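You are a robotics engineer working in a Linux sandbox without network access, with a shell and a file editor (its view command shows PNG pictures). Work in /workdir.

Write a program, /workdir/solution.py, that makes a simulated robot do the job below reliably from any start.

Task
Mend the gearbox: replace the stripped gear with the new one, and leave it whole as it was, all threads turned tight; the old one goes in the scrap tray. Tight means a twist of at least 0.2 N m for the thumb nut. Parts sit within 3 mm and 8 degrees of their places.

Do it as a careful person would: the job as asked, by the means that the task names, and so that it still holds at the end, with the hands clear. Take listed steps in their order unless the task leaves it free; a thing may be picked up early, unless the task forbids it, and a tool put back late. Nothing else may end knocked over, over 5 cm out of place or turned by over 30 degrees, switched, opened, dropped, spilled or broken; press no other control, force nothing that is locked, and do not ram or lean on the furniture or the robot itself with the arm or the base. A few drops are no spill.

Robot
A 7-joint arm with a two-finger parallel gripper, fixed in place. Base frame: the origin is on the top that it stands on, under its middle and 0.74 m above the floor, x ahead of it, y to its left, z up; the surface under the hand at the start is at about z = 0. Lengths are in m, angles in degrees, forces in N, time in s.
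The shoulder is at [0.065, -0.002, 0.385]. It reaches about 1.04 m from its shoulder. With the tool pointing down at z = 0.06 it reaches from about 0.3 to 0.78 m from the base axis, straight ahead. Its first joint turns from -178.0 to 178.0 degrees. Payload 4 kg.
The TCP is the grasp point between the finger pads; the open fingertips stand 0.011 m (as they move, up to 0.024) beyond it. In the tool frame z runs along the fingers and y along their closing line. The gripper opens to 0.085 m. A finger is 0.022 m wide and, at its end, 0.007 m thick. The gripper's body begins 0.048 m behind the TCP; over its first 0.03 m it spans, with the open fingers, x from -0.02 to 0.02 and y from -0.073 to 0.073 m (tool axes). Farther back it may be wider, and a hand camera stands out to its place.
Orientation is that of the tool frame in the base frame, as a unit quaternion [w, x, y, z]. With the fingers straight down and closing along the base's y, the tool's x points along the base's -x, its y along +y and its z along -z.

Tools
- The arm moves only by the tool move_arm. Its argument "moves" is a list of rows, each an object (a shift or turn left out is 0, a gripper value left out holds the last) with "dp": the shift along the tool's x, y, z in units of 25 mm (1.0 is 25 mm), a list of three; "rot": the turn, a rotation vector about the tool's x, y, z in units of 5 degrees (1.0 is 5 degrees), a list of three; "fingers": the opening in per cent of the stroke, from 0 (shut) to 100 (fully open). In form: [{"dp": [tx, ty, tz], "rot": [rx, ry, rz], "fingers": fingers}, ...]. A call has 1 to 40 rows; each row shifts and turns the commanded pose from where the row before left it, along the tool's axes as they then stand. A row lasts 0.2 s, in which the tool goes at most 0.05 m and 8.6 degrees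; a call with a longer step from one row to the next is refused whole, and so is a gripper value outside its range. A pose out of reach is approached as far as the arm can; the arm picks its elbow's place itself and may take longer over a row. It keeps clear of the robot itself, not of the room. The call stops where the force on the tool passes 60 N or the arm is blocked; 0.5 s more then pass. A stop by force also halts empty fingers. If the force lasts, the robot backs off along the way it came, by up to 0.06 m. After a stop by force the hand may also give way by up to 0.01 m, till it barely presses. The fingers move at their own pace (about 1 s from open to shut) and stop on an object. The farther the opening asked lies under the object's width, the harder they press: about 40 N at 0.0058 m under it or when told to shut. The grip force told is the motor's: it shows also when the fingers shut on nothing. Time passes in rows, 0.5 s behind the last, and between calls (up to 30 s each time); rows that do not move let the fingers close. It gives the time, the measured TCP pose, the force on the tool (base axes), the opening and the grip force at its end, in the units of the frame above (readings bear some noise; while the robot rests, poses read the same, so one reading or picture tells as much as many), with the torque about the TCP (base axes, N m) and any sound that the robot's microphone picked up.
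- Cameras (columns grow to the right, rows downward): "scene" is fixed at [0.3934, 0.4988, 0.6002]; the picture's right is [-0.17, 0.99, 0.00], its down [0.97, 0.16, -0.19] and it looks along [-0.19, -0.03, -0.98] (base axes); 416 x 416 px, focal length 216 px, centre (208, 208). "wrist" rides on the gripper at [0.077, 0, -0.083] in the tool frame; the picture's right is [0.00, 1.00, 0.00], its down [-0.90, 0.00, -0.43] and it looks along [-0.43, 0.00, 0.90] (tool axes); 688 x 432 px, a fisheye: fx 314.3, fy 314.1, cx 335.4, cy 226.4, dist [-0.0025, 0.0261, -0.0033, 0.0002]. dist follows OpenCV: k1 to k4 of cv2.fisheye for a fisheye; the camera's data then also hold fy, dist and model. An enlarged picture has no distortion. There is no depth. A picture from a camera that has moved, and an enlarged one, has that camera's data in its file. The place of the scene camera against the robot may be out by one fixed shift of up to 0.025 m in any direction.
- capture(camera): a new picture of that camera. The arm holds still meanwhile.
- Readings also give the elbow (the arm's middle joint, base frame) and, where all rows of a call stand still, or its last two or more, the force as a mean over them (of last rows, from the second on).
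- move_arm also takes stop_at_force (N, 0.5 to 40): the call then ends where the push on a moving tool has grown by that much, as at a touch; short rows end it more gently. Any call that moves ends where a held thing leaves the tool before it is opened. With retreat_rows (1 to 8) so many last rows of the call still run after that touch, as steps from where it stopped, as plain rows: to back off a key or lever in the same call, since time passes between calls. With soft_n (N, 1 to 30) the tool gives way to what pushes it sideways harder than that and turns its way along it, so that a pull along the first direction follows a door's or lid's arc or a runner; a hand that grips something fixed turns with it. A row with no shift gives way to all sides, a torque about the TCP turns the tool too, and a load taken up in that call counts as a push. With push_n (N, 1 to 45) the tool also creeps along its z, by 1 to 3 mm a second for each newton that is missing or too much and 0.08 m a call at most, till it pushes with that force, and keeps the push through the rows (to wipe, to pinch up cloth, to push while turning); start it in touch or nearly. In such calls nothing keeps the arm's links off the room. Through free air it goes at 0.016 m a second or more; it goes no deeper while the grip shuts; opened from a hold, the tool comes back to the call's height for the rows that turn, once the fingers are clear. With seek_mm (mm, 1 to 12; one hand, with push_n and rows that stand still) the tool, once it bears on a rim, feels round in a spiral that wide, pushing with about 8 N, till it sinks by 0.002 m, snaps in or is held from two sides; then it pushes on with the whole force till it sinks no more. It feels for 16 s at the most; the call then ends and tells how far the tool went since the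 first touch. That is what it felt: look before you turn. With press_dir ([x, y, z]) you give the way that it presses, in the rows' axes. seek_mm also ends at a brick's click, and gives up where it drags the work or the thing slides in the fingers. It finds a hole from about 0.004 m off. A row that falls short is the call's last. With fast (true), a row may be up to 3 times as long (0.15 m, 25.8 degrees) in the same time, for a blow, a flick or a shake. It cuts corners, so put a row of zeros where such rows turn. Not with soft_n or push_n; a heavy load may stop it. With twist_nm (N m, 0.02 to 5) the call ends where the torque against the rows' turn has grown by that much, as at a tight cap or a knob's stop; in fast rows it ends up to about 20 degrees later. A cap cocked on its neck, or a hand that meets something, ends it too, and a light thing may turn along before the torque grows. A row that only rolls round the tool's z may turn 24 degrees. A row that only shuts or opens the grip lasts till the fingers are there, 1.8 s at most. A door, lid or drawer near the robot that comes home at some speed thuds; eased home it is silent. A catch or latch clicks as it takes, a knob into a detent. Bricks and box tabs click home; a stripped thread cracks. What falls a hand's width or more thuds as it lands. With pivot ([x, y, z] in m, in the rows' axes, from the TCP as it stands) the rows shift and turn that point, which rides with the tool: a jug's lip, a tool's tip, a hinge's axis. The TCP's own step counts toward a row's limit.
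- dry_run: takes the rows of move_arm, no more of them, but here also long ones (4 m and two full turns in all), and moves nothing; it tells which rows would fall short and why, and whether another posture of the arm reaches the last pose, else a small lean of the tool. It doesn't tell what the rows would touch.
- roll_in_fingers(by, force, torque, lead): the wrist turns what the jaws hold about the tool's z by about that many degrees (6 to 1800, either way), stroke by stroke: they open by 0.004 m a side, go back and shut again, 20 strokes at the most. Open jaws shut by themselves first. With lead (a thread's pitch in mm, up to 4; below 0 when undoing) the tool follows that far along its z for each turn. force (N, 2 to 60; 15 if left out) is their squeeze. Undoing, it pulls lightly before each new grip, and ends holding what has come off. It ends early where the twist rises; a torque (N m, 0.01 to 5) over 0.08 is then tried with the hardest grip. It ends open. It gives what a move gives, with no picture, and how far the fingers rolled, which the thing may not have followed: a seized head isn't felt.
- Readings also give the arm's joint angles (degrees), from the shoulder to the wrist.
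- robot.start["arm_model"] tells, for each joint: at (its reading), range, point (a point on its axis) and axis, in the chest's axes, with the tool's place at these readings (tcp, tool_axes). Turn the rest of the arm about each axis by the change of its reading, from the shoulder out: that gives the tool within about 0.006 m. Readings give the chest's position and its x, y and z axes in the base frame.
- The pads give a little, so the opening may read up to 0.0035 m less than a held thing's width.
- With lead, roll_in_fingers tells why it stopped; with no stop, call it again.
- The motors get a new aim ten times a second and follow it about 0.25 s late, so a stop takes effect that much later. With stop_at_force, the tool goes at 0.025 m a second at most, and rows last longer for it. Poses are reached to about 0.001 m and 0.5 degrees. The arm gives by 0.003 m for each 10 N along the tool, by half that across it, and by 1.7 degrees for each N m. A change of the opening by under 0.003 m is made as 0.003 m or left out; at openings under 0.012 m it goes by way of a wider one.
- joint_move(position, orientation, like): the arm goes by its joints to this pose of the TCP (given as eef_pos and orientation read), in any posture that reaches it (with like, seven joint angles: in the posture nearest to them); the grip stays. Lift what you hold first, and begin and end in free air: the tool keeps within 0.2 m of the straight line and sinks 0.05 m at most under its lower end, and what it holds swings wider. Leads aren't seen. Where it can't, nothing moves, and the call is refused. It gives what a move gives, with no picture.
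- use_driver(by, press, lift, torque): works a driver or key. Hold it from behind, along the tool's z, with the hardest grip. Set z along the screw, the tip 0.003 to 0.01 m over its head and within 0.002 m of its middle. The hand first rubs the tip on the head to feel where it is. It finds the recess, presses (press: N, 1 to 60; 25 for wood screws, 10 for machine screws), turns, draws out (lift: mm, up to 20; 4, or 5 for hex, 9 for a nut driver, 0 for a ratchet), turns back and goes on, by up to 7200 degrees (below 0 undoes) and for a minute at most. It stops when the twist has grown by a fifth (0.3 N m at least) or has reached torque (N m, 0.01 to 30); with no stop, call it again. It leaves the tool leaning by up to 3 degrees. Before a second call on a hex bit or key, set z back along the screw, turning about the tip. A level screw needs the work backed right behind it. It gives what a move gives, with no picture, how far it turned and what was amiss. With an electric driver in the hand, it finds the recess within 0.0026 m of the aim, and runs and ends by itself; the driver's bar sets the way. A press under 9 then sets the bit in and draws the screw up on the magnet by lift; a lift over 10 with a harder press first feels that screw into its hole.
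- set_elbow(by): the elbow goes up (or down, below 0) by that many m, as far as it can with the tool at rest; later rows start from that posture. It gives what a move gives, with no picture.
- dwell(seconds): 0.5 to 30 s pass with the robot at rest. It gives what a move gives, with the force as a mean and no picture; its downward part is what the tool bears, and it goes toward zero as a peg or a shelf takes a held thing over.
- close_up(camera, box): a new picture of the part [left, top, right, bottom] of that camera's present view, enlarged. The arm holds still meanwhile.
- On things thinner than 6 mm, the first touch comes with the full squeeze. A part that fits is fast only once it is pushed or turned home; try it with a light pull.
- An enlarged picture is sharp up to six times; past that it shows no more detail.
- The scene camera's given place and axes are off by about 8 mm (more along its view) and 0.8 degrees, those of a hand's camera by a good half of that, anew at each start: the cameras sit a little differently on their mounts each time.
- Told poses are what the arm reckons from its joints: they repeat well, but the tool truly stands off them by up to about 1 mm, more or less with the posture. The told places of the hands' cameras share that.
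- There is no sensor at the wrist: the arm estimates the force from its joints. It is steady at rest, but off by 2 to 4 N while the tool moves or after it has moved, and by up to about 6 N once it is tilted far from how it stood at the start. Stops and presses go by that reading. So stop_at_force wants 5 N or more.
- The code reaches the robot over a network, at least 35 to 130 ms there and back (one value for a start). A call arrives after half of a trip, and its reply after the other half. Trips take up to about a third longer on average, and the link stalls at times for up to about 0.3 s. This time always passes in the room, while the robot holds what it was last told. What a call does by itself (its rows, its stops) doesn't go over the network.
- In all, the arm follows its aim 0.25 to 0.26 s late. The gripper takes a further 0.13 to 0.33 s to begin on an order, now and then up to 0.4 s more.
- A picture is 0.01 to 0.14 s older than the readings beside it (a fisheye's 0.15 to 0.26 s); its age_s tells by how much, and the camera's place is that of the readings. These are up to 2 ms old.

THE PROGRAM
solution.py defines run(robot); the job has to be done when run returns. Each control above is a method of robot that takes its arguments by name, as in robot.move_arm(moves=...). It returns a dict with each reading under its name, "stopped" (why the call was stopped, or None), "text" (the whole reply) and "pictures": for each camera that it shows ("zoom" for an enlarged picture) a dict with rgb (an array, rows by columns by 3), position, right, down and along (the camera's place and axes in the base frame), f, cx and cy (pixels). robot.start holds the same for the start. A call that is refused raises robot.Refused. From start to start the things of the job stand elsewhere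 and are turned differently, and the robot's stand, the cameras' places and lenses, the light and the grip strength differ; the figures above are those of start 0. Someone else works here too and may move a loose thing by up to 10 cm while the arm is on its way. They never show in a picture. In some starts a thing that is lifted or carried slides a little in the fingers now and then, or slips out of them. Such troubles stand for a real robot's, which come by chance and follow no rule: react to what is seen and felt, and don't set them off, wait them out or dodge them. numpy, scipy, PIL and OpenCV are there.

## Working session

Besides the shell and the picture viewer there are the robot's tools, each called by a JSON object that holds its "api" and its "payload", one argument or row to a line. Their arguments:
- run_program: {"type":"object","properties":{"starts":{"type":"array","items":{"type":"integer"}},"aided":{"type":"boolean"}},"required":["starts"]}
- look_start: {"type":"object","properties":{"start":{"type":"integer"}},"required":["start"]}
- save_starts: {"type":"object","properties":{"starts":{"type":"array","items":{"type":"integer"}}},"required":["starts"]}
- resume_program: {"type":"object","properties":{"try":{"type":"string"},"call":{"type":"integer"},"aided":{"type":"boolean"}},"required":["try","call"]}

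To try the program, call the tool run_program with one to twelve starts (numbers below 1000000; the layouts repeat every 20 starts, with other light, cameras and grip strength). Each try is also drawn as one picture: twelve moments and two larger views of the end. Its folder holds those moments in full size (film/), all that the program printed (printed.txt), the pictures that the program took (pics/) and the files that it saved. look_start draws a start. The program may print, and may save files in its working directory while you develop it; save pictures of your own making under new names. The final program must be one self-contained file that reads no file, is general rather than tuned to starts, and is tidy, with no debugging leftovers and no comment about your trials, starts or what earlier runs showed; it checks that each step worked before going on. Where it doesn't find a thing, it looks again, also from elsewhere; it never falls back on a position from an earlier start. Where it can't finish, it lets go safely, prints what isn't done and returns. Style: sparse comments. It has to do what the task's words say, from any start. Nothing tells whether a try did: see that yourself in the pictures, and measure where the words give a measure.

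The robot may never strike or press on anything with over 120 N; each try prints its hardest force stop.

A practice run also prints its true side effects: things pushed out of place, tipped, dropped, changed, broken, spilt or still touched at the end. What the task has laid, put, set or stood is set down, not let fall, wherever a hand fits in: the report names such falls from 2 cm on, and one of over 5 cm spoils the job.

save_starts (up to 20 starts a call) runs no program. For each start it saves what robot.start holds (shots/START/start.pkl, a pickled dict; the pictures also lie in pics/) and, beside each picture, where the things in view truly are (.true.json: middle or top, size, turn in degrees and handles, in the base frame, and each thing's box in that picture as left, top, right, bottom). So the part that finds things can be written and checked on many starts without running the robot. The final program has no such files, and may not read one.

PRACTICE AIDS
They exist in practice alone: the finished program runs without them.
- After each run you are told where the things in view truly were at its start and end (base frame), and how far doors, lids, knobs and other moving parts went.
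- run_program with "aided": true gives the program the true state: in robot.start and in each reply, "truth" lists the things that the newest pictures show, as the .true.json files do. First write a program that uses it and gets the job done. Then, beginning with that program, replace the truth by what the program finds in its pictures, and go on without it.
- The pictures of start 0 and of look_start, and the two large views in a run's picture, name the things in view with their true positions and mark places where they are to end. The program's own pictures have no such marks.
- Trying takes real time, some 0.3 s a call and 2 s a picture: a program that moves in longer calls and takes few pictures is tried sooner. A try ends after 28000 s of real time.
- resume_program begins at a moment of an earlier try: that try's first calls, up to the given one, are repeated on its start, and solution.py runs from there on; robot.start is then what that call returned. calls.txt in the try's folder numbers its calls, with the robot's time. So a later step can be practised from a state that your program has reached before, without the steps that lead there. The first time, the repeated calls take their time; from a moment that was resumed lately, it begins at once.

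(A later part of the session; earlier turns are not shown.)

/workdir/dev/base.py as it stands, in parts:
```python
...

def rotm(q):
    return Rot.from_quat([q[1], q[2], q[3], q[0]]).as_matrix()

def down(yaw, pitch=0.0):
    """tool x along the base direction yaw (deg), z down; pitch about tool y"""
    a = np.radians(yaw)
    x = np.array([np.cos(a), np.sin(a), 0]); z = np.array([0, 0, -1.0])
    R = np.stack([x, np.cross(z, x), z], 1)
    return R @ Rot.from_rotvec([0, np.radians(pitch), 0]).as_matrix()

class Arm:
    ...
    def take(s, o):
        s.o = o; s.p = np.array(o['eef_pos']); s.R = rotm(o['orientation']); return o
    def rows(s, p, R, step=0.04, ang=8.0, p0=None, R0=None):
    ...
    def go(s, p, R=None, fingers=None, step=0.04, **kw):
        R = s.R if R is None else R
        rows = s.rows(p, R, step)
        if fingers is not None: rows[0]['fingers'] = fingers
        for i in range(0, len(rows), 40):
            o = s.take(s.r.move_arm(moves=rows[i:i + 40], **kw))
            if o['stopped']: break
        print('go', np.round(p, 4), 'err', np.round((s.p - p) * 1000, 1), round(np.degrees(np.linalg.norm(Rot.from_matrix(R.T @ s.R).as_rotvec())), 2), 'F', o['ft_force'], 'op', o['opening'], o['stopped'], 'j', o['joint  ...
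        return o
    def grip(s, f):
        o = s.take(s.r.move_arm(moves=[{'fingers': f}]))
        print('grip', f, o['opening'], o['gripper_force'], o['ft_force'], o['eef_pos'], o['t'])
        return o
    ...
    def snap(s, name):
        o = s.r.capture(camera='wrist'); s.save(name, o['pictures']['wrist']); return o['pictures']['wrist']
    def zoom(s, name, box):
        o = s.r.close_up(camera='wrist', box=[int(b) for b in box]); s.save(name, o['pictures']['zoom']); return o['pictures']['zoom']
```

View /workdir/v/a.png

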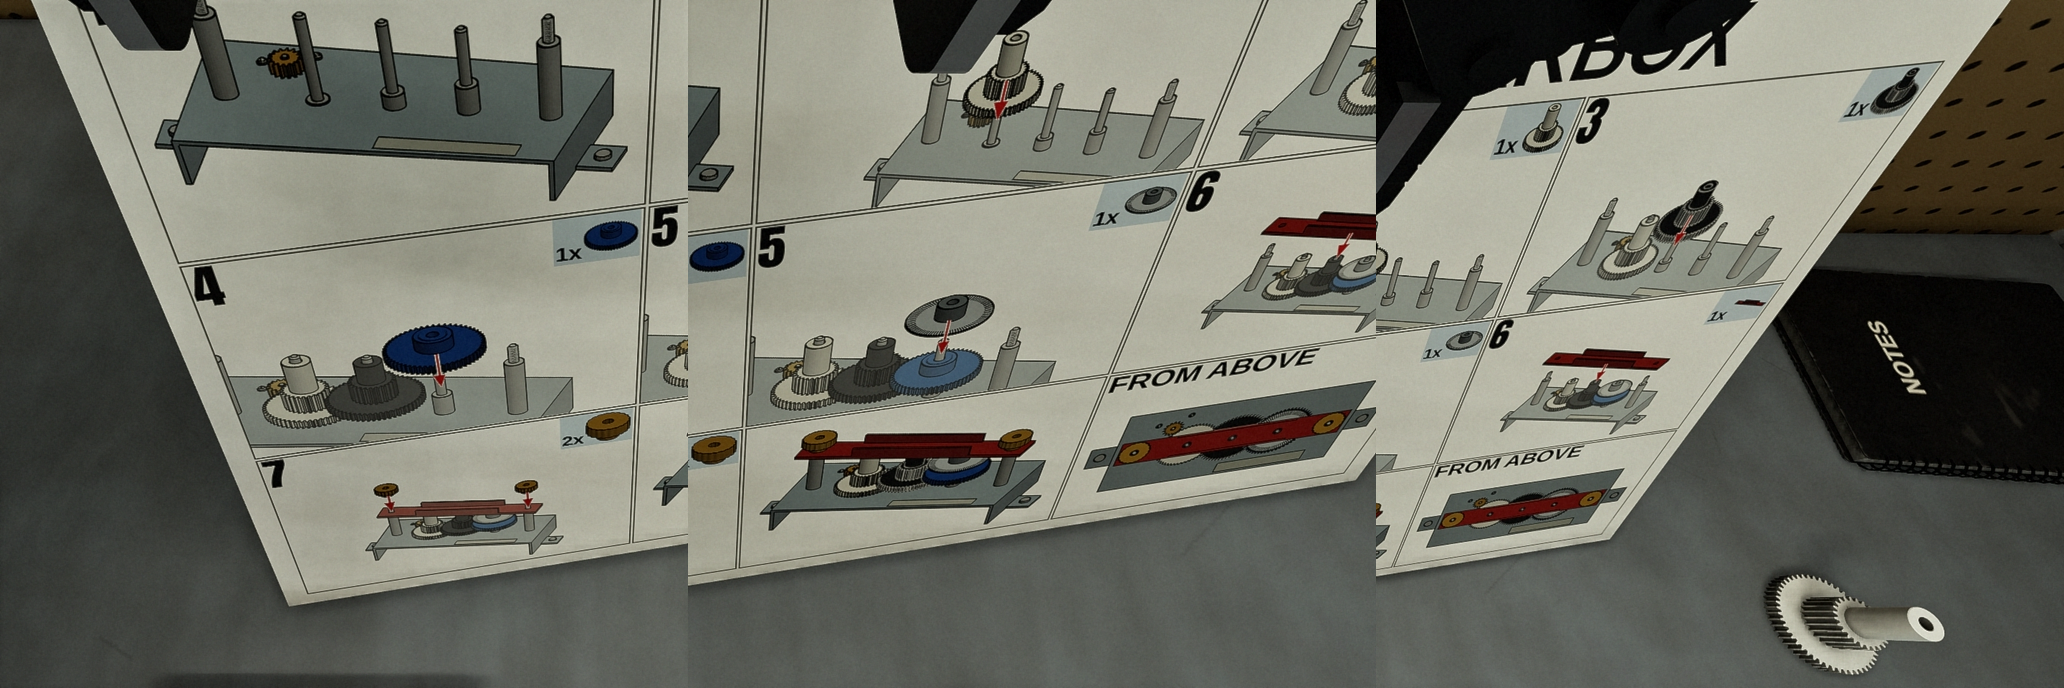

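View /workdir/v/b.png

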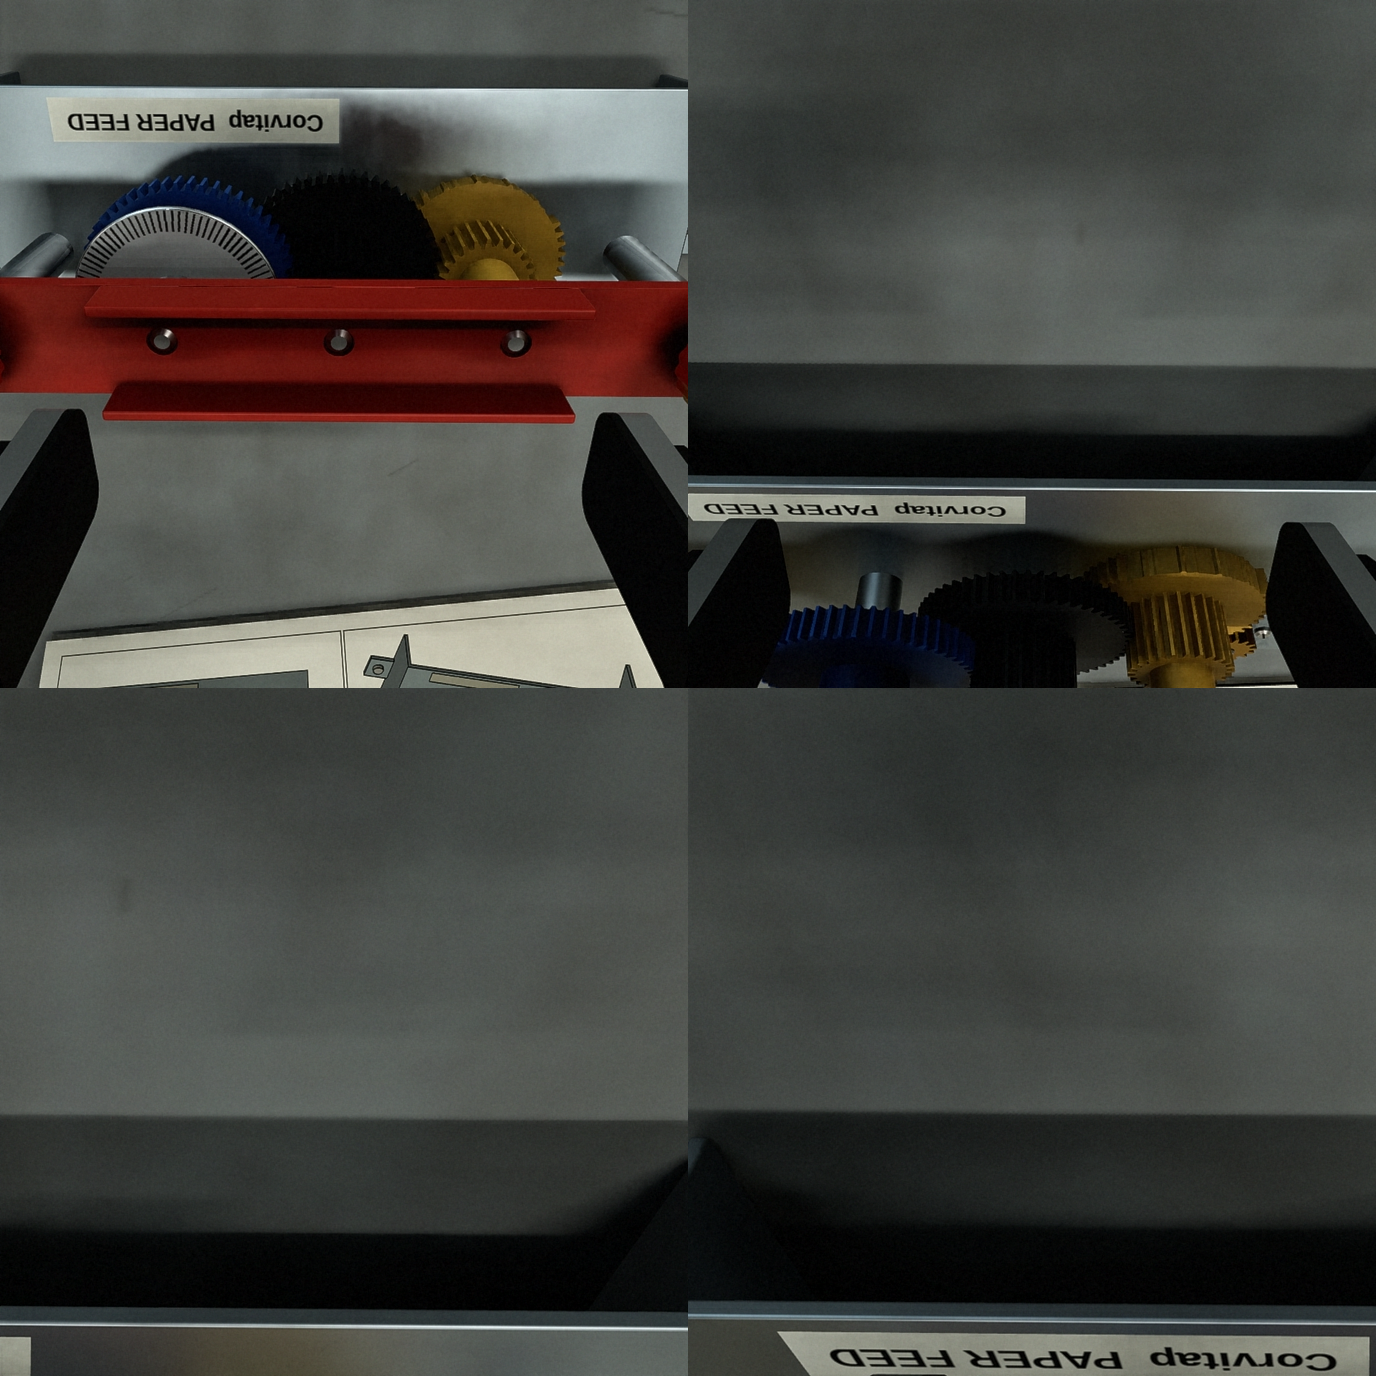

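```bash
cd /workdir
python3 -c "
import json,numpy as np
for i in range(20):
    T={}
    for c in ('scene','wrist'):
        for t in json.load(open(f'shots/{i}/pics/000_{c}.true.json'))['things']: T[t['name']]=t
    b=T['bearing bridge'];c=np.array(b['centre']);a=np.radians(b['yaw']);R=np.array([[np.cos(a),np.sin(a)],[-np.sin(a),np.cos(a)]])
    t=T.get('scrap')
    print(i,'base',np.round(R@(-c)[:2]*1000),'tray',None if t is None else (np.round(R@(np.array(t['top'])-c)[:2]*1000),t['yaw']-b['yaw']), sorted(T))
" | cut -c1-100
python3 - <<'EOF'
import re
s=open('/workdir/dev/base.py').read()
s=s.replace("def rotm(q):","LOG = open('log.txt', 'w')\ndef print(*a):\n    LOG.write(' '.join(str(x) for x in a) + '\\n'); LOG.flush()\n\ndef rotm(q):")
s=s.replace("if fingers is not None: rows[0]","rows += [{}] * kw.pop('rest', 0)\n        if fingers is not None: rows[0]")
open('/workdir/dev/base.py','w').write(s)
EOF
cat > dev/e2.py <<'EOF'
def run(robot):
    a = Arm(robot)
    C = np.array([0.126, -0.5, 0]); ex = np.array([0, -1., 0]); ey = np.array([1., 0, 0]); ez = np.array([0, 0, 1.])
    L = lambda x, y, z: C + (x * ex + y * ey + z * ez) / 1000
    R = down(180)
    a.go(L(-86, 0, 250), R)
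    a.go(L(-86, 0, 150), R, fingers=50)
    a.go(L(-86, 0, 150), R, rest=2)
    o = a.take(robot.dwell(seconds=1)); print(o['text'])
    a.zoom('nut', [270, 170, 400, 300])
    a.go(L(-86, 0, 116), R, rest=1)
    a.snap('nutopen')
    a.grip(25)
    a.snap('nutheld')
    o = a.take(robot.roll_in_fingers(by=-720, force=30, lead=-1.0)); print(o['text'])
    a.zoom('nut2', [270, 220, 400, 350])
    for i in range(3):
        o = a.take(robot.roll_in_fingers(by=-720, force=15, lead=-1.0)); print(o['text'])
        a.zoom('nut3_%d' % i, [270, 220, 400, 350])
        if 'come off' in o['text'] or 'came off' in o['text']: break
EOF
cat dev/base.py dev/e2.py > solution.py
```

```text
0 base [450.  24.] tray (array([-271.,   50.]), 0.0) ['bearing bridge', 'black gear', 'blue gear', '
1 base [450. -76.] tray (array([-270.,   50.]), 0.0) ['bearing bridge', 'black gear', 'blue gear', '
2 base [450. -76.] tray (array([-270.,   49.]), 0.0) ['bearing bridge', 'black gear', 'blue gear', '
3 base [-500. -126.] tray (array([-270.,   50.]), 0.0) ['bearing bridge', 'black gear', 'blue gear',
4 base [-500. -126.] tray (array([-270.,   50.]), 0.0) ['bearing bridge', 'black gear', 'blue gear',
5 base [-500. -126.] tray (array([-270.,   50.]), 0.0) ['bearing bridge', 'black gear', 'blue gear',
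6 base [450. -76.] tray (array([-270.,   50.]), -360.0) ['bearing bridge', 'black gear', 'blue gear'
7 base [-500. -126.] tray (array([-6., 97.]), -4.0) ['bearing bridge', 'black gear', 'blue gear', 'e
8 base [-500. -126.] tray (array([-270.,   50.]), 0.0) ['bearing bridge', 'black gear', 'blue gear',
9 base [-500. -126.] tray (array([-270.,   50.]), 0.0) ['bearing bridge', 'black gear', 'blue gear',
10 base [450. -76.] tray (array([-270.,   50.]), -360.0) ['bearing bridge', 'black gear', 'blue gear
11 base [450. -76.] tray (array([-270.,   50.]), 0.0) ['bearing bridge', 'black gear', 'blue gear', 
12 base [-500.  -26.] tray (array([-270.,   50.]), 0.0) ['bearing bridge', 'black gear', 'blue gear'
13 base [450. -76.] tray (array([-270.,   49.]), 0.0) ['bearing bridge', 'black gear', 'blue gear', 
14 base [-500. -126.] tray (array([-270.,   50.]), 0.0) ['bearing bridge', 'black gear', 'blue gear'
15 base [450.  24.] tray (array([-271.,   50.]), 0.0) ['bearing bridge', 'black gear', 'blue gear', 
16 base [-500. -126.] tray (array([-270.,   50.]), 0.0) ['bearing bridge', 'black gear', 'blue gear'
17 base [-500. -126.] tray (array([-270.,   50.]), 0.0) ['bearing bridge', 'black gear', 'blue gear'
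18 base [450. -76.] tray (array([-270.,   50.]), 0.0) ['bearing bridge', 'black gear', 'blue gear', 
19 base [-500. -126.] tray (array([-270.,   50.]), 0.0) ['bearing bridge', 'black gear', 'blue gear'
```

{"api": "run_program", "payload": {
  "starts": [3],
  "aided": true
}}

```text
start 3: the program ran to its end; ended at 229 s after 17 calls; force stops 0; side effects: fg nut0 is still touched; picture: runs/003_start3/film.png
truly, at the start (base frame, m): new gear middle [0.292, -0.745, 0.025], turned -80.0 degrees; black gear middle [0.126, -0.5, 0.064], turned -90.0 degrees; blue gear middle [0.126, -0.54, 0.061], turned -87.0 degrees; encoder disc middle [0.126, -0.54, 0.077], turned -90.0 degrees; bearing bridge middle [0.126, -0.5, 0.093], turned -90.0 degrees; thumb nut middle [0.126, -0.414, 0.097], turned -90.0 degrees; thumb nut middle [0.126, -0.586, 0.097], turned -90.0 degrees; stripped gear middle [0.126, -0.46, 0.059], turned -90.0 degrees; scrap top [0.176, -0.23, 0.004], turned -90.0 degrees; leaflet middle [0.403, -0.416, 0.133], turned -82.0 degrees; scrap tray middle [0.176, -0.23, 0.014], turned -90.0 degrees
truly, at the end (base frame, m): new gear middle [0.292, -0.745, 0.025], turned -80.0 degrees; black gear middle [0.126, -0.5, 0.064], turned -90.0 degrees; blue gear middle [0.126, -0.54, 0.061], turned -87.0 degrees; encoder disc middle [0.126, -0.54, 0.077], turned -90.0 degrees; bearing bridge middle [0.126, -0.5, 0.093], turned -90.0 degrees; thumb nut middle [0.127, -0.413, 0.109], turned 48.0 degrees; stripped gear middle [0.126, -0.46, 0.059], turned -90.0 degrees; scrap top [0.176, -0.23, 0.004], turned -90.0 degrees; scrap tray middle [0.176, -0.23, 0.014], turned -90.0 degrees; leaflet middle [0.403, -0.416, 0.133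], turned -82.0 degrees
```

```bash
cd /workdir; cat > dev/m.py <<'EOF'
#!/usr/bin/env python3
# montage: m.py dir cols size names...
import sys,cv2,numpy as np
d,cols,sz=sys.argv[1],int(sys.argv[2]),int(sys.argv[3]); ims=[]
for n in sys.argv[4:]:
    i=cv2.imread(f'{d}/{n}' + ('' if n.endswith('.png') else '.png'))
    k=sz/max(i.shape[:2]); i=cv2.resize(i,None,fx=k,fy=k,interpolation=cv2.INTER_AREA if k<1 else cv2.INTER_CUBIC)
    i=(255*(i/255.)**0.7).astype(np.uint8)
    cv2.putText(i,n.split('/')[-1],(4,14),0,0.5,(0,255,0),1); ims.append(i)
h=max(i.shape[0] for i in ims)
ims=[np.pad(i,((0,h-i.shape[0]),(0,sz-i.shape[1]),(0,0))) for i in ims]
while len(ims)%cols: ims.append(np.zeros_like(ims[0]))
cv2.imwrite('/workdir/v/m.png',np.vstack([np.hstack(ims[j:j+cols]) for j in range(0,len(ims),cols)]))
EOF
chmod +x dev/m.py; grep -v "^chest\|^elbow\|^joints allow" runs/003_start3/log.txt; dev/m.py runs/003_start3 3 480 nut nutopen nutheld nut2 nut3_0 nut3_2
```

```text
go [ 0.126 -0.414  0.25 ] err [-0.5 -0.2 -1.1] 0.11 F [0.9, -2.1, 1.2] op 0.0852 None j [-74.0, 25.6, 10.1, 105.6, -5.8, 49.3, -93.1] t 2.1
go [ 0.126 -0.414  0.15 ] err [0.  0.2 0.7] 0.28 F [-0.8, -0.8, 1.3] op 0.0428 None j [-75.9, 36.1, 7.5, 111.4, -8.3, 32.8, -91.0] t 3.9
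go [ 0.126 -0.414  0.15 ] err [ 0.2  0.1 -0.2] 0.36 F [-1.1, -0.5, 1.7] op 0.0428 None j [-75.8, 36.5, 7.6, 110.9, -8.2, 33.5, -91.1] t 5.1
t: 6.7
eef_pos: [0.1262, -0.4139, 0.1498]
orientation: [0.0, -0.001, 1.0, 0.003]
ft_force: [-1.2, -0.6, 1.7]
mean force: [-1.09, -0.55, 1.74]
moment: [-0.02, -0.22, 0.11]
opening: 0.0428
gripper_force: 0.0
joint angles: [-75.8, 36.4, 7.6, 110.9, -8.2, 33.5, -91.1]
go [ 0.126 -0.414  0.116] err [ 0.2 -0.7 -0.3] 0.47 F [-0.3, -0.5, 0.3] op 0.0428 None j [-75.7, 40.7, 7.4, 112.0, -9.3, 27.9, -90.5] t 7.9
grip 25 0.0268 29.8 [-0.4, -0.5, 0.3] [0.1261, -0.4145, 0.1159] 10.1
t: 71.5
eef_pos: [0.1257, -0.4144, 0.1175]
orientation: [0.005, 1.0, -0.003, -0.004]
ft_force: [-0.4, 0.0, 0.6]
mean force: [-0.46, 0.0, 0.63]
moment: [-0.05, -0.16, 0.07]
opening: 0.0396
gripper_force: 0.1
joint angles: [-93.0, 42.1, -17.9, 111.8, 26.0, 29.6, 56.4]
fingers rolled: -720.0
strokes: 5
t: 144.4
eef_pos: [0.1264, -0.4141, 0.1197]
orientation: [0.011, 1.0, -0.009, -0.006]
ft_force: [0.3, -1.5, 0.7]
mean force: [0.3, -1.52, 0.7]
moment: [0.18, 0.08, 0.05]
opening: 0.0396
gripper_force: 0.1
joint angles: [-88.4, 40.6, -11.5, 112.6, 18.5, 27.4, 62.2]
fingers rolled: -720.0
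strokes: 6
t: 219.5
eef_pos: [0.1264, -0.4139, 0.121]
orientation: [0.011, 1.0, -0.004, -0.005]
ft_force: [0.4, -0.6, -0.2]
mean force: [0.46, -0.59, -0.18]
moment: [0.15, 0.02, 0.12]
opening: 0.0404
gripper_force: 0.1
joint angles: [-90.6, 40.8, -14.5, 112.5, 22.3, 28.2, 59.3]
fingers rolled: -720.0
strokes: 6
t: 228.8
eef_pos: [0.1272, -0.4136, 0.1264]
orientation: [-0.001, 0.347, 0.938, -0.012]
ft_force: [0.1, -1.0, -0.2]
moment: [0.05, -0.14, 0.08]
opening: 0.0268
gripper_force: 50.2
joint angles: [-111.6, 50.6, -48.4, 111.6, 57.2, 44.6, 168.3]
fingers rolled: -140.0
strokes: 2
stopped: it has come off its thread and is still held
```

View /workdir/v/m.png

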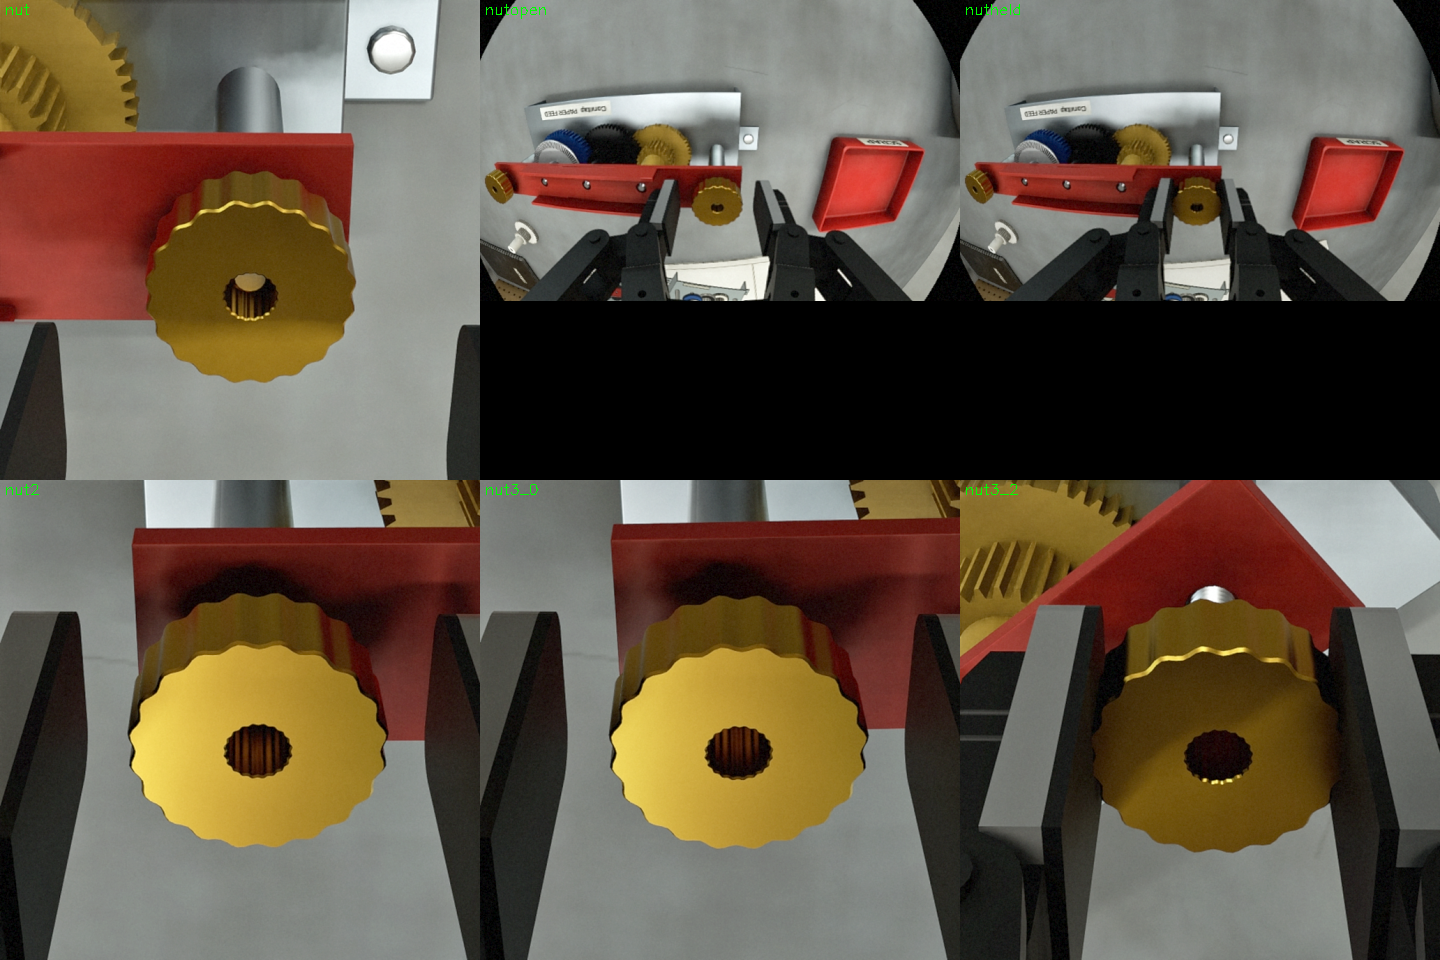

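```bash
cd /workdir; cat >> dev/base.py <<'EOF'

def box_at(pic, P, half):
    d = np.array(P) - pic['position']; c = np.array([d @ pic['right'], d @ pic['down'], d @ pic['along']])
    uv = cv2.fisheye.projectPoints(c.reshape(1, 1, 3), np.zeros(3), np.zeros(3), np.array([[pic['f'], 0, pic['cx']], [0, pic['fy'], pic['cy']], [0, 0, 1]]), np.array(pic['dist']))[0].ravel()
    u = np.clip(uv[0], half, 688 - half); v = np.clip(uv[1], half, 432 - half)
    return [u - half, v - half, u + half, v + half]
def zoom_at(a, name, P, half):
    pic = dict(position=a.p + a.R @ [0.077, 0, -0.083], right=a.R @ [0, 1, 0], down=a.R @ [-0.9033, 0, -0.4289], along=a.R @ [-0.4289, 0, 0.9033], f=314.3, fy=314.1, cx=335.4, cy=226.4, dist=[-0.0025, 0.0261, -0.0033, 0.0002])
    return a.zoom(name, box_at(pic, P, half))
C = np.array([0.126, -0.5, 0]); ex = np.array([0, -1., 0]); ey = np.array([1., 0, 0]); ez = np.array([0, 0, 1.])
L = lambda x, y, z: C + (x * ex + y * ey + z * ez) / 1000
EOF
cat > dev/e3.py <<'EOF'
def setdown(a, x, y, z, R, op):
    a.go(L(x, y, 170), R)
    a.go(L(x, y, z + 8), R)
    a.go(L(x, y, z - 4), R, step=0.002, stop_at_force=6)
    a.grip(op)
    a.go(a.p + [0, 0, 0.04], R)
def run(robot):
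    a = Arm(robot)
    R = down(180)
    a.go(a.p + [0, 0, 0.04])
    a.go(L(-86, 0, 170), R)
    zoom_at(a, 'stud', L(-86, 0, 92), 60)
    setdown(a, -120, -100, 27, R, 50)
    zoom_at(a, 'nutpark', L(-120, -100, 10), 60)
    a.go(L(-120, -100, 170), R)
    a.go(L(86, 0, 170), R)
    a.go(L(86, 0, 116), R, rest=1)
    a.grip(25)
    for i in range(3):
        o = a.take(robot.roll_in_fingers(by=-1800, force=15, lead=-1.0)); print(o['text'])
        if 'come off' in o['text']: break
    a.go(a.p + [0, 0, 0.04])
    a.go(L(86, 0, 170), R)
    setdown(a, -60, -100, 27, R, 50)
    a.go(L(-60, -100, 170), R)
    RB = down(90)
    a.go(L(0, 0, 150), RB, fingers=60)
    a.snap('br0')
    a.go(L(0, 0, 112), RB, rest=1)
    a.grip(15)
    a.snap('br1')
    zoom_at(a, 'br1z', L(-50, 0, 90), 110)
    a.go(L(0, 0, 150), RB, step=0.005)
    a.snap('br2')
    setdown(a, 0, 100, 27, RB, 60)
    a.go(L(0, 100, 170), RB)
    a.go(L(0, 0, 150), R, fingers=50)
    a.snap('open')
    zoom_at(a, 'openz', L(0, 0, 70), 110)
    for nm, x, zt, zf, px in (('disc', 40, 84, 70, 0), ('blue', 40, 70, 52, 70), ('black', 0, 84, 43, 140)):
        a.go(L(x, 0, 150), R, fingers=50)
        zoom_at(a, nm + '0', L(x, 0, zt - 5), 70)
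        g = zt + 23 - (8 if nm != 'black' else 12)
        a.go(L(x, 0, g), R, rest=1)
        a.grip(8)
        zoom_at(a, nm + '1', L(x, 0, zt - 5), 90)
        a.go(L(x, 0, 170), R, step=0.005)
        zoom_at(a, nm + '2', a.p - [0, 0, 0.02], 90)
        setdown(a, px, -100, g - zf, R, 50)
        zoom_at(a, nm + '3', L(px, -100, 10), 80)
        a.go(L(px, -100, 170), R)
    a.go(L(-40, 0, 150), R, fingers=50)
    zoom_at(a, 'old0', L(-40, 0, 60), 70)
    a.go(L(-40, 0, 95), R, rest=1)
    a.grip(8)
    a.go(L(-40, 0, 170), R, step=0.005)
    zoom_at(a, 'old2', a.p - [0, 0, 0.03], 90)
    setdown(a, -270, 50, 95 - 34 + 4, R, 50)
    a.go(L(-270, 50, 170), R)
    a.go(L(0, 0, 150), R, fingers=100)
    zoom_at(a, 'empty', L(0, 0, 60), 150)
    a.go(L(0, 0, 330), R)
    a.snap('top')
EOF
cat dev/base.py dev/e3.py > solution.py
```

```text
(no output)
```

{"api": "resume_program", "payload": {
  "try": "003_start3",
  "call": 17,
  "aided": true
}}

```text
start 3: the program ran to its end; ended at 350 s after 102 calls; force stops 0; side effects: none; picture: runs/004_start3/film.png
truly, at the start (base frame, m): new gear middle [0.292, -0.745, 0.025], turned -80.0 degrees; black gear middle [0.126, -0.5, 0.064], turned -90.0 degrees; blue gear middle [0.126, -0.54, 0.061], turned -87.0 degrees; encoder disc middle [0.126, -0.54, 0.077], turned -90.0 degrees; bearing bridge middle [0.126, -0.5, 0.093], turned -90.0 degrees; thumb nut middle [0.126, -0.414, 0.097], turned -90.0 degrees; thumb nut middle [0.126, -0.586, 0.097], turned -90.0 degrees; stripped gear middle [0.126, -0.46, 0.059], turned -90.0 degrees; scrap top [0.176, -0.23, 0.004], turned -90.0 degrees; leaflet middle [0.403, -0.416, 0.133], turned -82.0 degrees; scrap tray middle [0.176, -0.23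, 0.014], turned -90.0 degrees
truly, at the end (base frame, m): new gear middle [0.292, -0.745, 0.025], turned -80.0 degrees; black gear middle [0.126, -0.5, 0.064], turned -90.0 degrees; blue gear middle [0.126, -0.54, 0.061], turned -87.0 degrees; encoder disc middle [0.126, -0.54, 0.077], turned -90.0 degrees; bearing bridge middle [0.126, -0.5, 0.093], turned -90.0 degrees; thumb nut middle [0.156, -0.366, 0.009], turned 106.0 degrees; thumb nut middle [0.126, -0.586, 0.098], turned -79.0 degrees; stripped gear middle [0.126, -0.46, 0.059], turned -90.0 degrees; scrap top [0.176, -0.23, 0.004], turned -90.0 degrees; scrap tray middle [0.176, -0.23, 0.014], turned -90.0 degrees; leaflet middle [0.403, -0.416, 0.133], turned -82.0 degrees
```

```bash
cd /workdir; grep -v "^chest\|^elbow\|^joints allow" runs/004_start3/log.txt | head -50 | cut -c1-200; sed -n 15,40p runs/004_start3/calls.txt | tr '\n' ';'
```

```text
go [ 0.1271 -0.4136  0.1666] err [-0.5  0.4 -0.2] 0.0 F [-0.3, -2.2, -0.2] op 0.0 stopped in row 2: the held thing left the tool; the commanded pose is now the measured one j [-115.9, 48.7, -56.3, 110
go [ 0.126 -0.414  0.17 ] err [ 0.   0.8 -1.3] 15.3 F [0.6, -0.2, -0.5] op 0.0 None j [-117.5, 98.6, -116.2, 109.6, 90.3, 117.5, 174.9] t 232.4
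go [ 0.026 -0.38   0.17 ] err [100.1 -33.3  -1.2] 14.83 F [0.7, -0.1, -0.3] op 0.0 None j [-117.6, 98.5, -116.1, 109.6, 90.3, 117.4, 175.4] t 233.3
go [ 0.026 -0.38   0.035] err [ 98.7 -32.6 132.7] 14.83 F [1.1, -0.4, -0.1] op 0.0 None j [-117.8, 98.7, -116.1, 109.8, 90.4, 117.3, 175.5] t 234.2
go [ 0.026 -0.38   0.023] err [-1.3 46.6 80. ] 20.11 F [0.7, -0.8, 0.6] op 0.0 None j [-134.2, 105.0, -108.1, 120.9, 88.8, 117.4, 175.3] t 254.2
grip 50 0.0428 0.1 [0.6, -0.8, 0.5] [0.0246, -0.3335, 0.1031] 255.9
go [ 0.0246 -0.3335  0.1431] err [  0.   0. -40.] 20.11 F [0.7, -0.8, 0.6] op 0.0428 None j [-134.2, 105.0, -108.1, 120.9, 88.9, 117.4, 175.3] t 256.7
go [ 0.026 -0.38   0.17 ] err [ -1.4  46.5 -66.9] 20.11 F [0.7, -0.8, 0.5] op 0.0428 None j [-134.2, 105.0, -108.1, 120.9, 88.9, 117.4, 175.3] t 257.7
go [ 0.126 -0.586  0.17 ] err [-100.9  250.5  -65.8] 20.11 F [0.6, -0.3, 0.4] op 0.0428 None j [-134.0, 104.8, -108.2, 120.5, 88.8, 117.4, 175.4] t 258.5
go [ 0.126 -0.586  0.116] err [-100.   249.4  -10.4] 20.11 F [0.2, -0.3, 1.0] op 0.0428 None j [-133.8, 104.6, -108.3, 120.3, 88.6, 117.3, 175.4] t 259.3
grip 25 0.0208 0.1 [0.2, -0.3, 1.1] [0.0259, -0.3366, 0.1055] 260.6
t: 263.2
eef_pos: [0.0259, -0.3366, 0.1055]
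orientation: [-0.034, 0.165, 0.985, 0.046]
ft_force: [0.2, -0.3, 1.0]
mean force: [0.21, -0.26, 1.05]
moment: [0.03, 0.04, 0.03]
opening: 0.0
gripper_force: 39.8
joint angles: [-133.8, 104.6, -108.3, 120.3, 88.7, 117.3, 175.4]
fingers rolled: 0.0
strokes: 0
stopped: the jaws are shut, and hold nothing
t: 265.4
eef_pos: [0.0259, -0.3366, 0.1055]
orientation: [-0.034, 0.165, 0.985, 0.046]
ft_force: [0.2, -0.3, 1.0]
mean force: [0.17, -0.26, 1.04]
moment: [0.02, 0.03, 0.03]
opening: 0.0
gripper_force: 39.7
joint angles: [-133.8, 104.6, -108.3, 120.3, 88.7, 117.3, 175.4]
fingers rolled: 0.0
strokes: 0
stopped: the jaws are shut, and hold nothing
t: 267.5
eef_pos: [0.0259, -0.3366, 0.1055]
orientation: [-0.034, 0.165, 0.985, 0.046]
ft_force: [0.2, -0.3, 1.0]
mean force: [0.16, -0.27, 1.03]
moment: [0.01, 0.03, 0.02]
opening: 0.0
gripper_force: 40.3
joint angles: [-133.8, 104.6, -108.3, 120.3, 88.7, 117.3, 175.4]
fingers rolled: 0.0
strokes: 0
stopped: the jaws are shut, and hold nothing
go [ 0.0259 -0.3366  0.1455] err [ 0.5 -0.1  0.3] 0.16 F [0.2, -0.3, 0.2] op 0.0 None j [-134.8, 94.5, -106.4, 119.4, 80.8, 111.0, 174.8] t 268.3
go [ 0.126 -0.586  0.17 ] err [-93.9 237.1 -23.1] 19.45 F [0.0, -0.4, 1.1] op 0.0 None j [-131.6, 99.0, -111.5, 117.1, 83.1, 117.5, 175.4] t 269.3
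go [ 0.026 -0.44   0.17 ] err [  6.5  90.1 -23.2] 19.42 F [-0.1, -0.5, 0.9] op 0.0 None j [-131.5, 98.9, -111.4, 117.0, 83.2, 117.5, 175.5] t 270.1
15 219.6 s close_up;16 228.8 s roll_in_fingers;17 228.9 s close_up;18 230.2 s move_arm;19 232.4 s move_arm;20 232.5 s close_up;21 233.3 s move_arm;22 234.2 s move_arm;23 242.8 s move_arm;24 251.4 s move_arm;25 254.2 s move_arm;26 255.9 s move_arm;27 256.7 s move_arm;28 256.8 s close_up;29 257.7 s move_arm;30 258.5 s move_arm;31 259.3 s move_arm;32 260.6 s move_arm;33 263.2 s roll_in_fingers;34 265.4 s roll_in_fingers;35 267.5 s roll_in_fingers;36 268.3 s move_arm;37 269.3 s move_arm;38 270.1 s move_arm;39 270.9 s move_arm;40 272.1 s move_arm;
```

View /workdir/runs/004_start3/film.png

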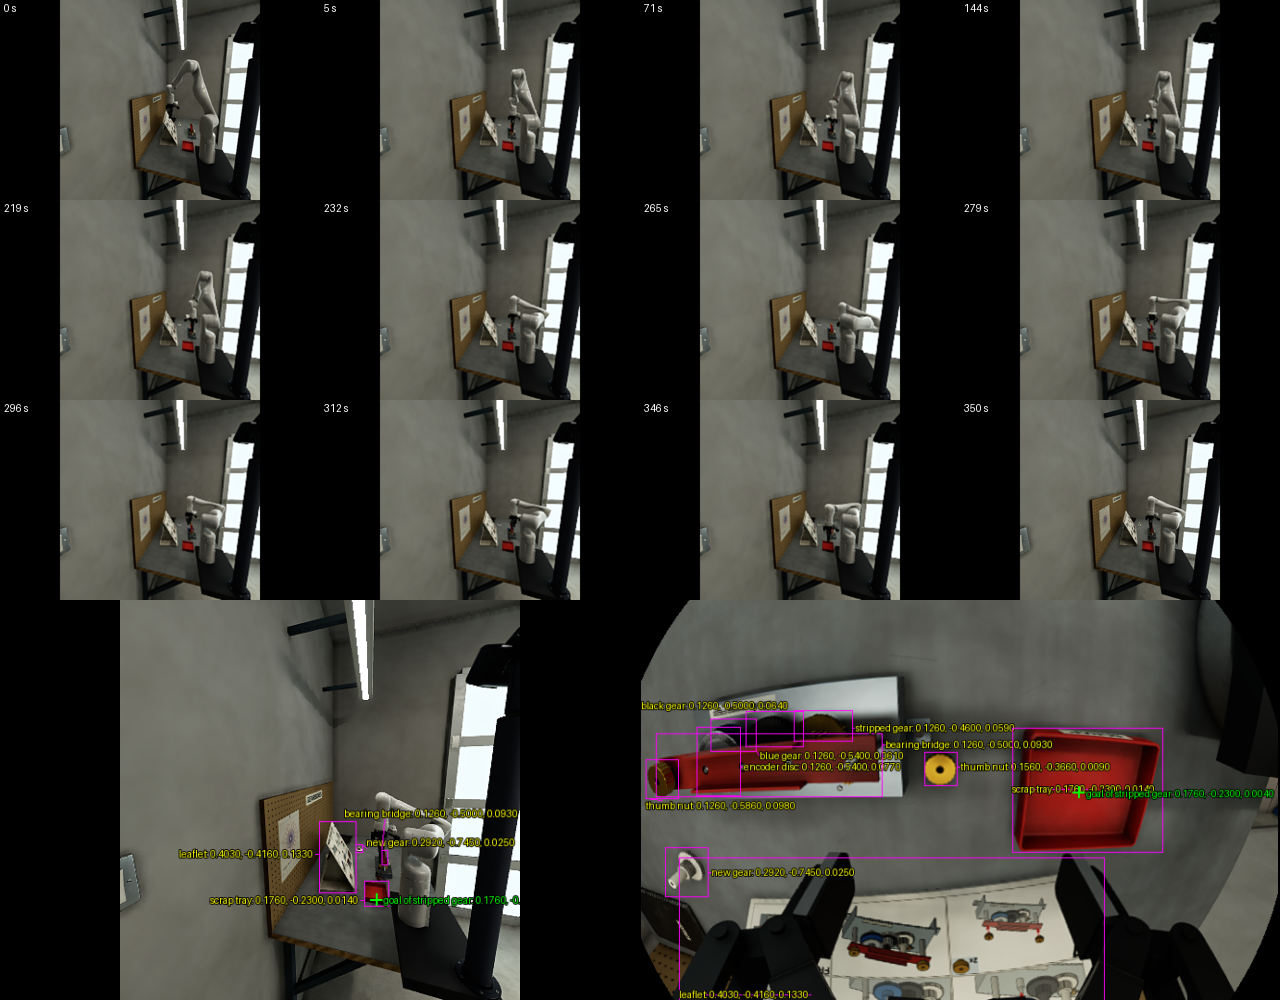

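```bash
cd /workdir; ls -l --time-style=full-iso runs/003_start3/*.png runs/003_start3/solution.py runs/004_start3/{stud,top,br0,film}.png runs/004_start3/solution.py | awk '{print $7,$9}'; cat runs/004_start3/printed.txt | head; python3 - <<'EOF'
import pickle,numpy as np,cv2
# rectified top view of the table from a few starts to get its extent in the gearbox frame
import json
out=[]
for i in (4,5,0,2):
    s=pickle.load(open(f'/workdir/shots/{i}/start.pkl','rb'))
    b=[t for t in json.load(open(f'/workdir/shots/{i}/pics/000_scene.true.json'))['things'] if t['name']=='bearing bridge'][0]
    a=np.radians(b['yaw']);ex=np.array([np.cos(a),np.sin(a),0]);ey=np.array([-np.sin(a),np.cos(a),0]);c=np.array(b['centre']);c[2]=0
    X,Y=np.meshgrid(np.arange(-700,700,2.),np.arange(500,-400,-2.))
    P=c+(X[...,None]*ex+Y[...,None]*ey)/1000
    p=s['pictures']['wrist'];d=P-p['position'];x,y,z=d@p['right'],d@p['down'],d@p['along']
    r=np.hypot(x,y);t=np.arctan2(r,z);k=p['dist'];td=t*(1+k[0]*t**2+k[1]*t**4+k[2]*t**6+k[3]*t**8)
    im=cv2.remap(p['rgb'],(p['cx']+p['f']*td*x/r).astype('f4'),(p['cy']+p['fy']*td*y/r).astype('f4'),cv2.INTER_LINEAR)
    for g in range(0,700,50): im[:,g]=im[:,g]//2+np.array([0,60,0],'u1')
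    for g in range(0,450,50): im[g]=im[g]//2+np.array([0,60,0],'u1')
    out.append(im[:,:,::-1])
cv2.imwrite('/workdir/v/m.png',np.vstack([np.hstack(out[:2]),np.hstack(out[2:])]))
EOF
```

```text
00:00:00.000000000 runs/003_start3/film.png
23:59:56.870862711 runs/003_start3/nut.png
00:01:10.206859417 runs/003_start3/nut2.png
00:02:43.642855221 runs/003_start3/nut3_0.png
00:04:01.754851713 runs/003_start3/nut3_1.png
00:04:15.530851095 runs/003_start3/nut3_2.png
00:00:02.610862453 runs/003_start3/nutheld.png
23:59:59.066862612 runs/003_start3/nutopen.png
23:59:50.273754936 runs/003_start3/solution.py
00:10:56.094833106 runs/004_start3/br0.png
00:00:00.000000000 runs/004_start3/film.png
00:06:03.090845826 runs/004_start3/solution.py
00:10:08.098835261 runs/004_start3/stud.png
00:12:54.230827800 runs/004_start3/top.png
```

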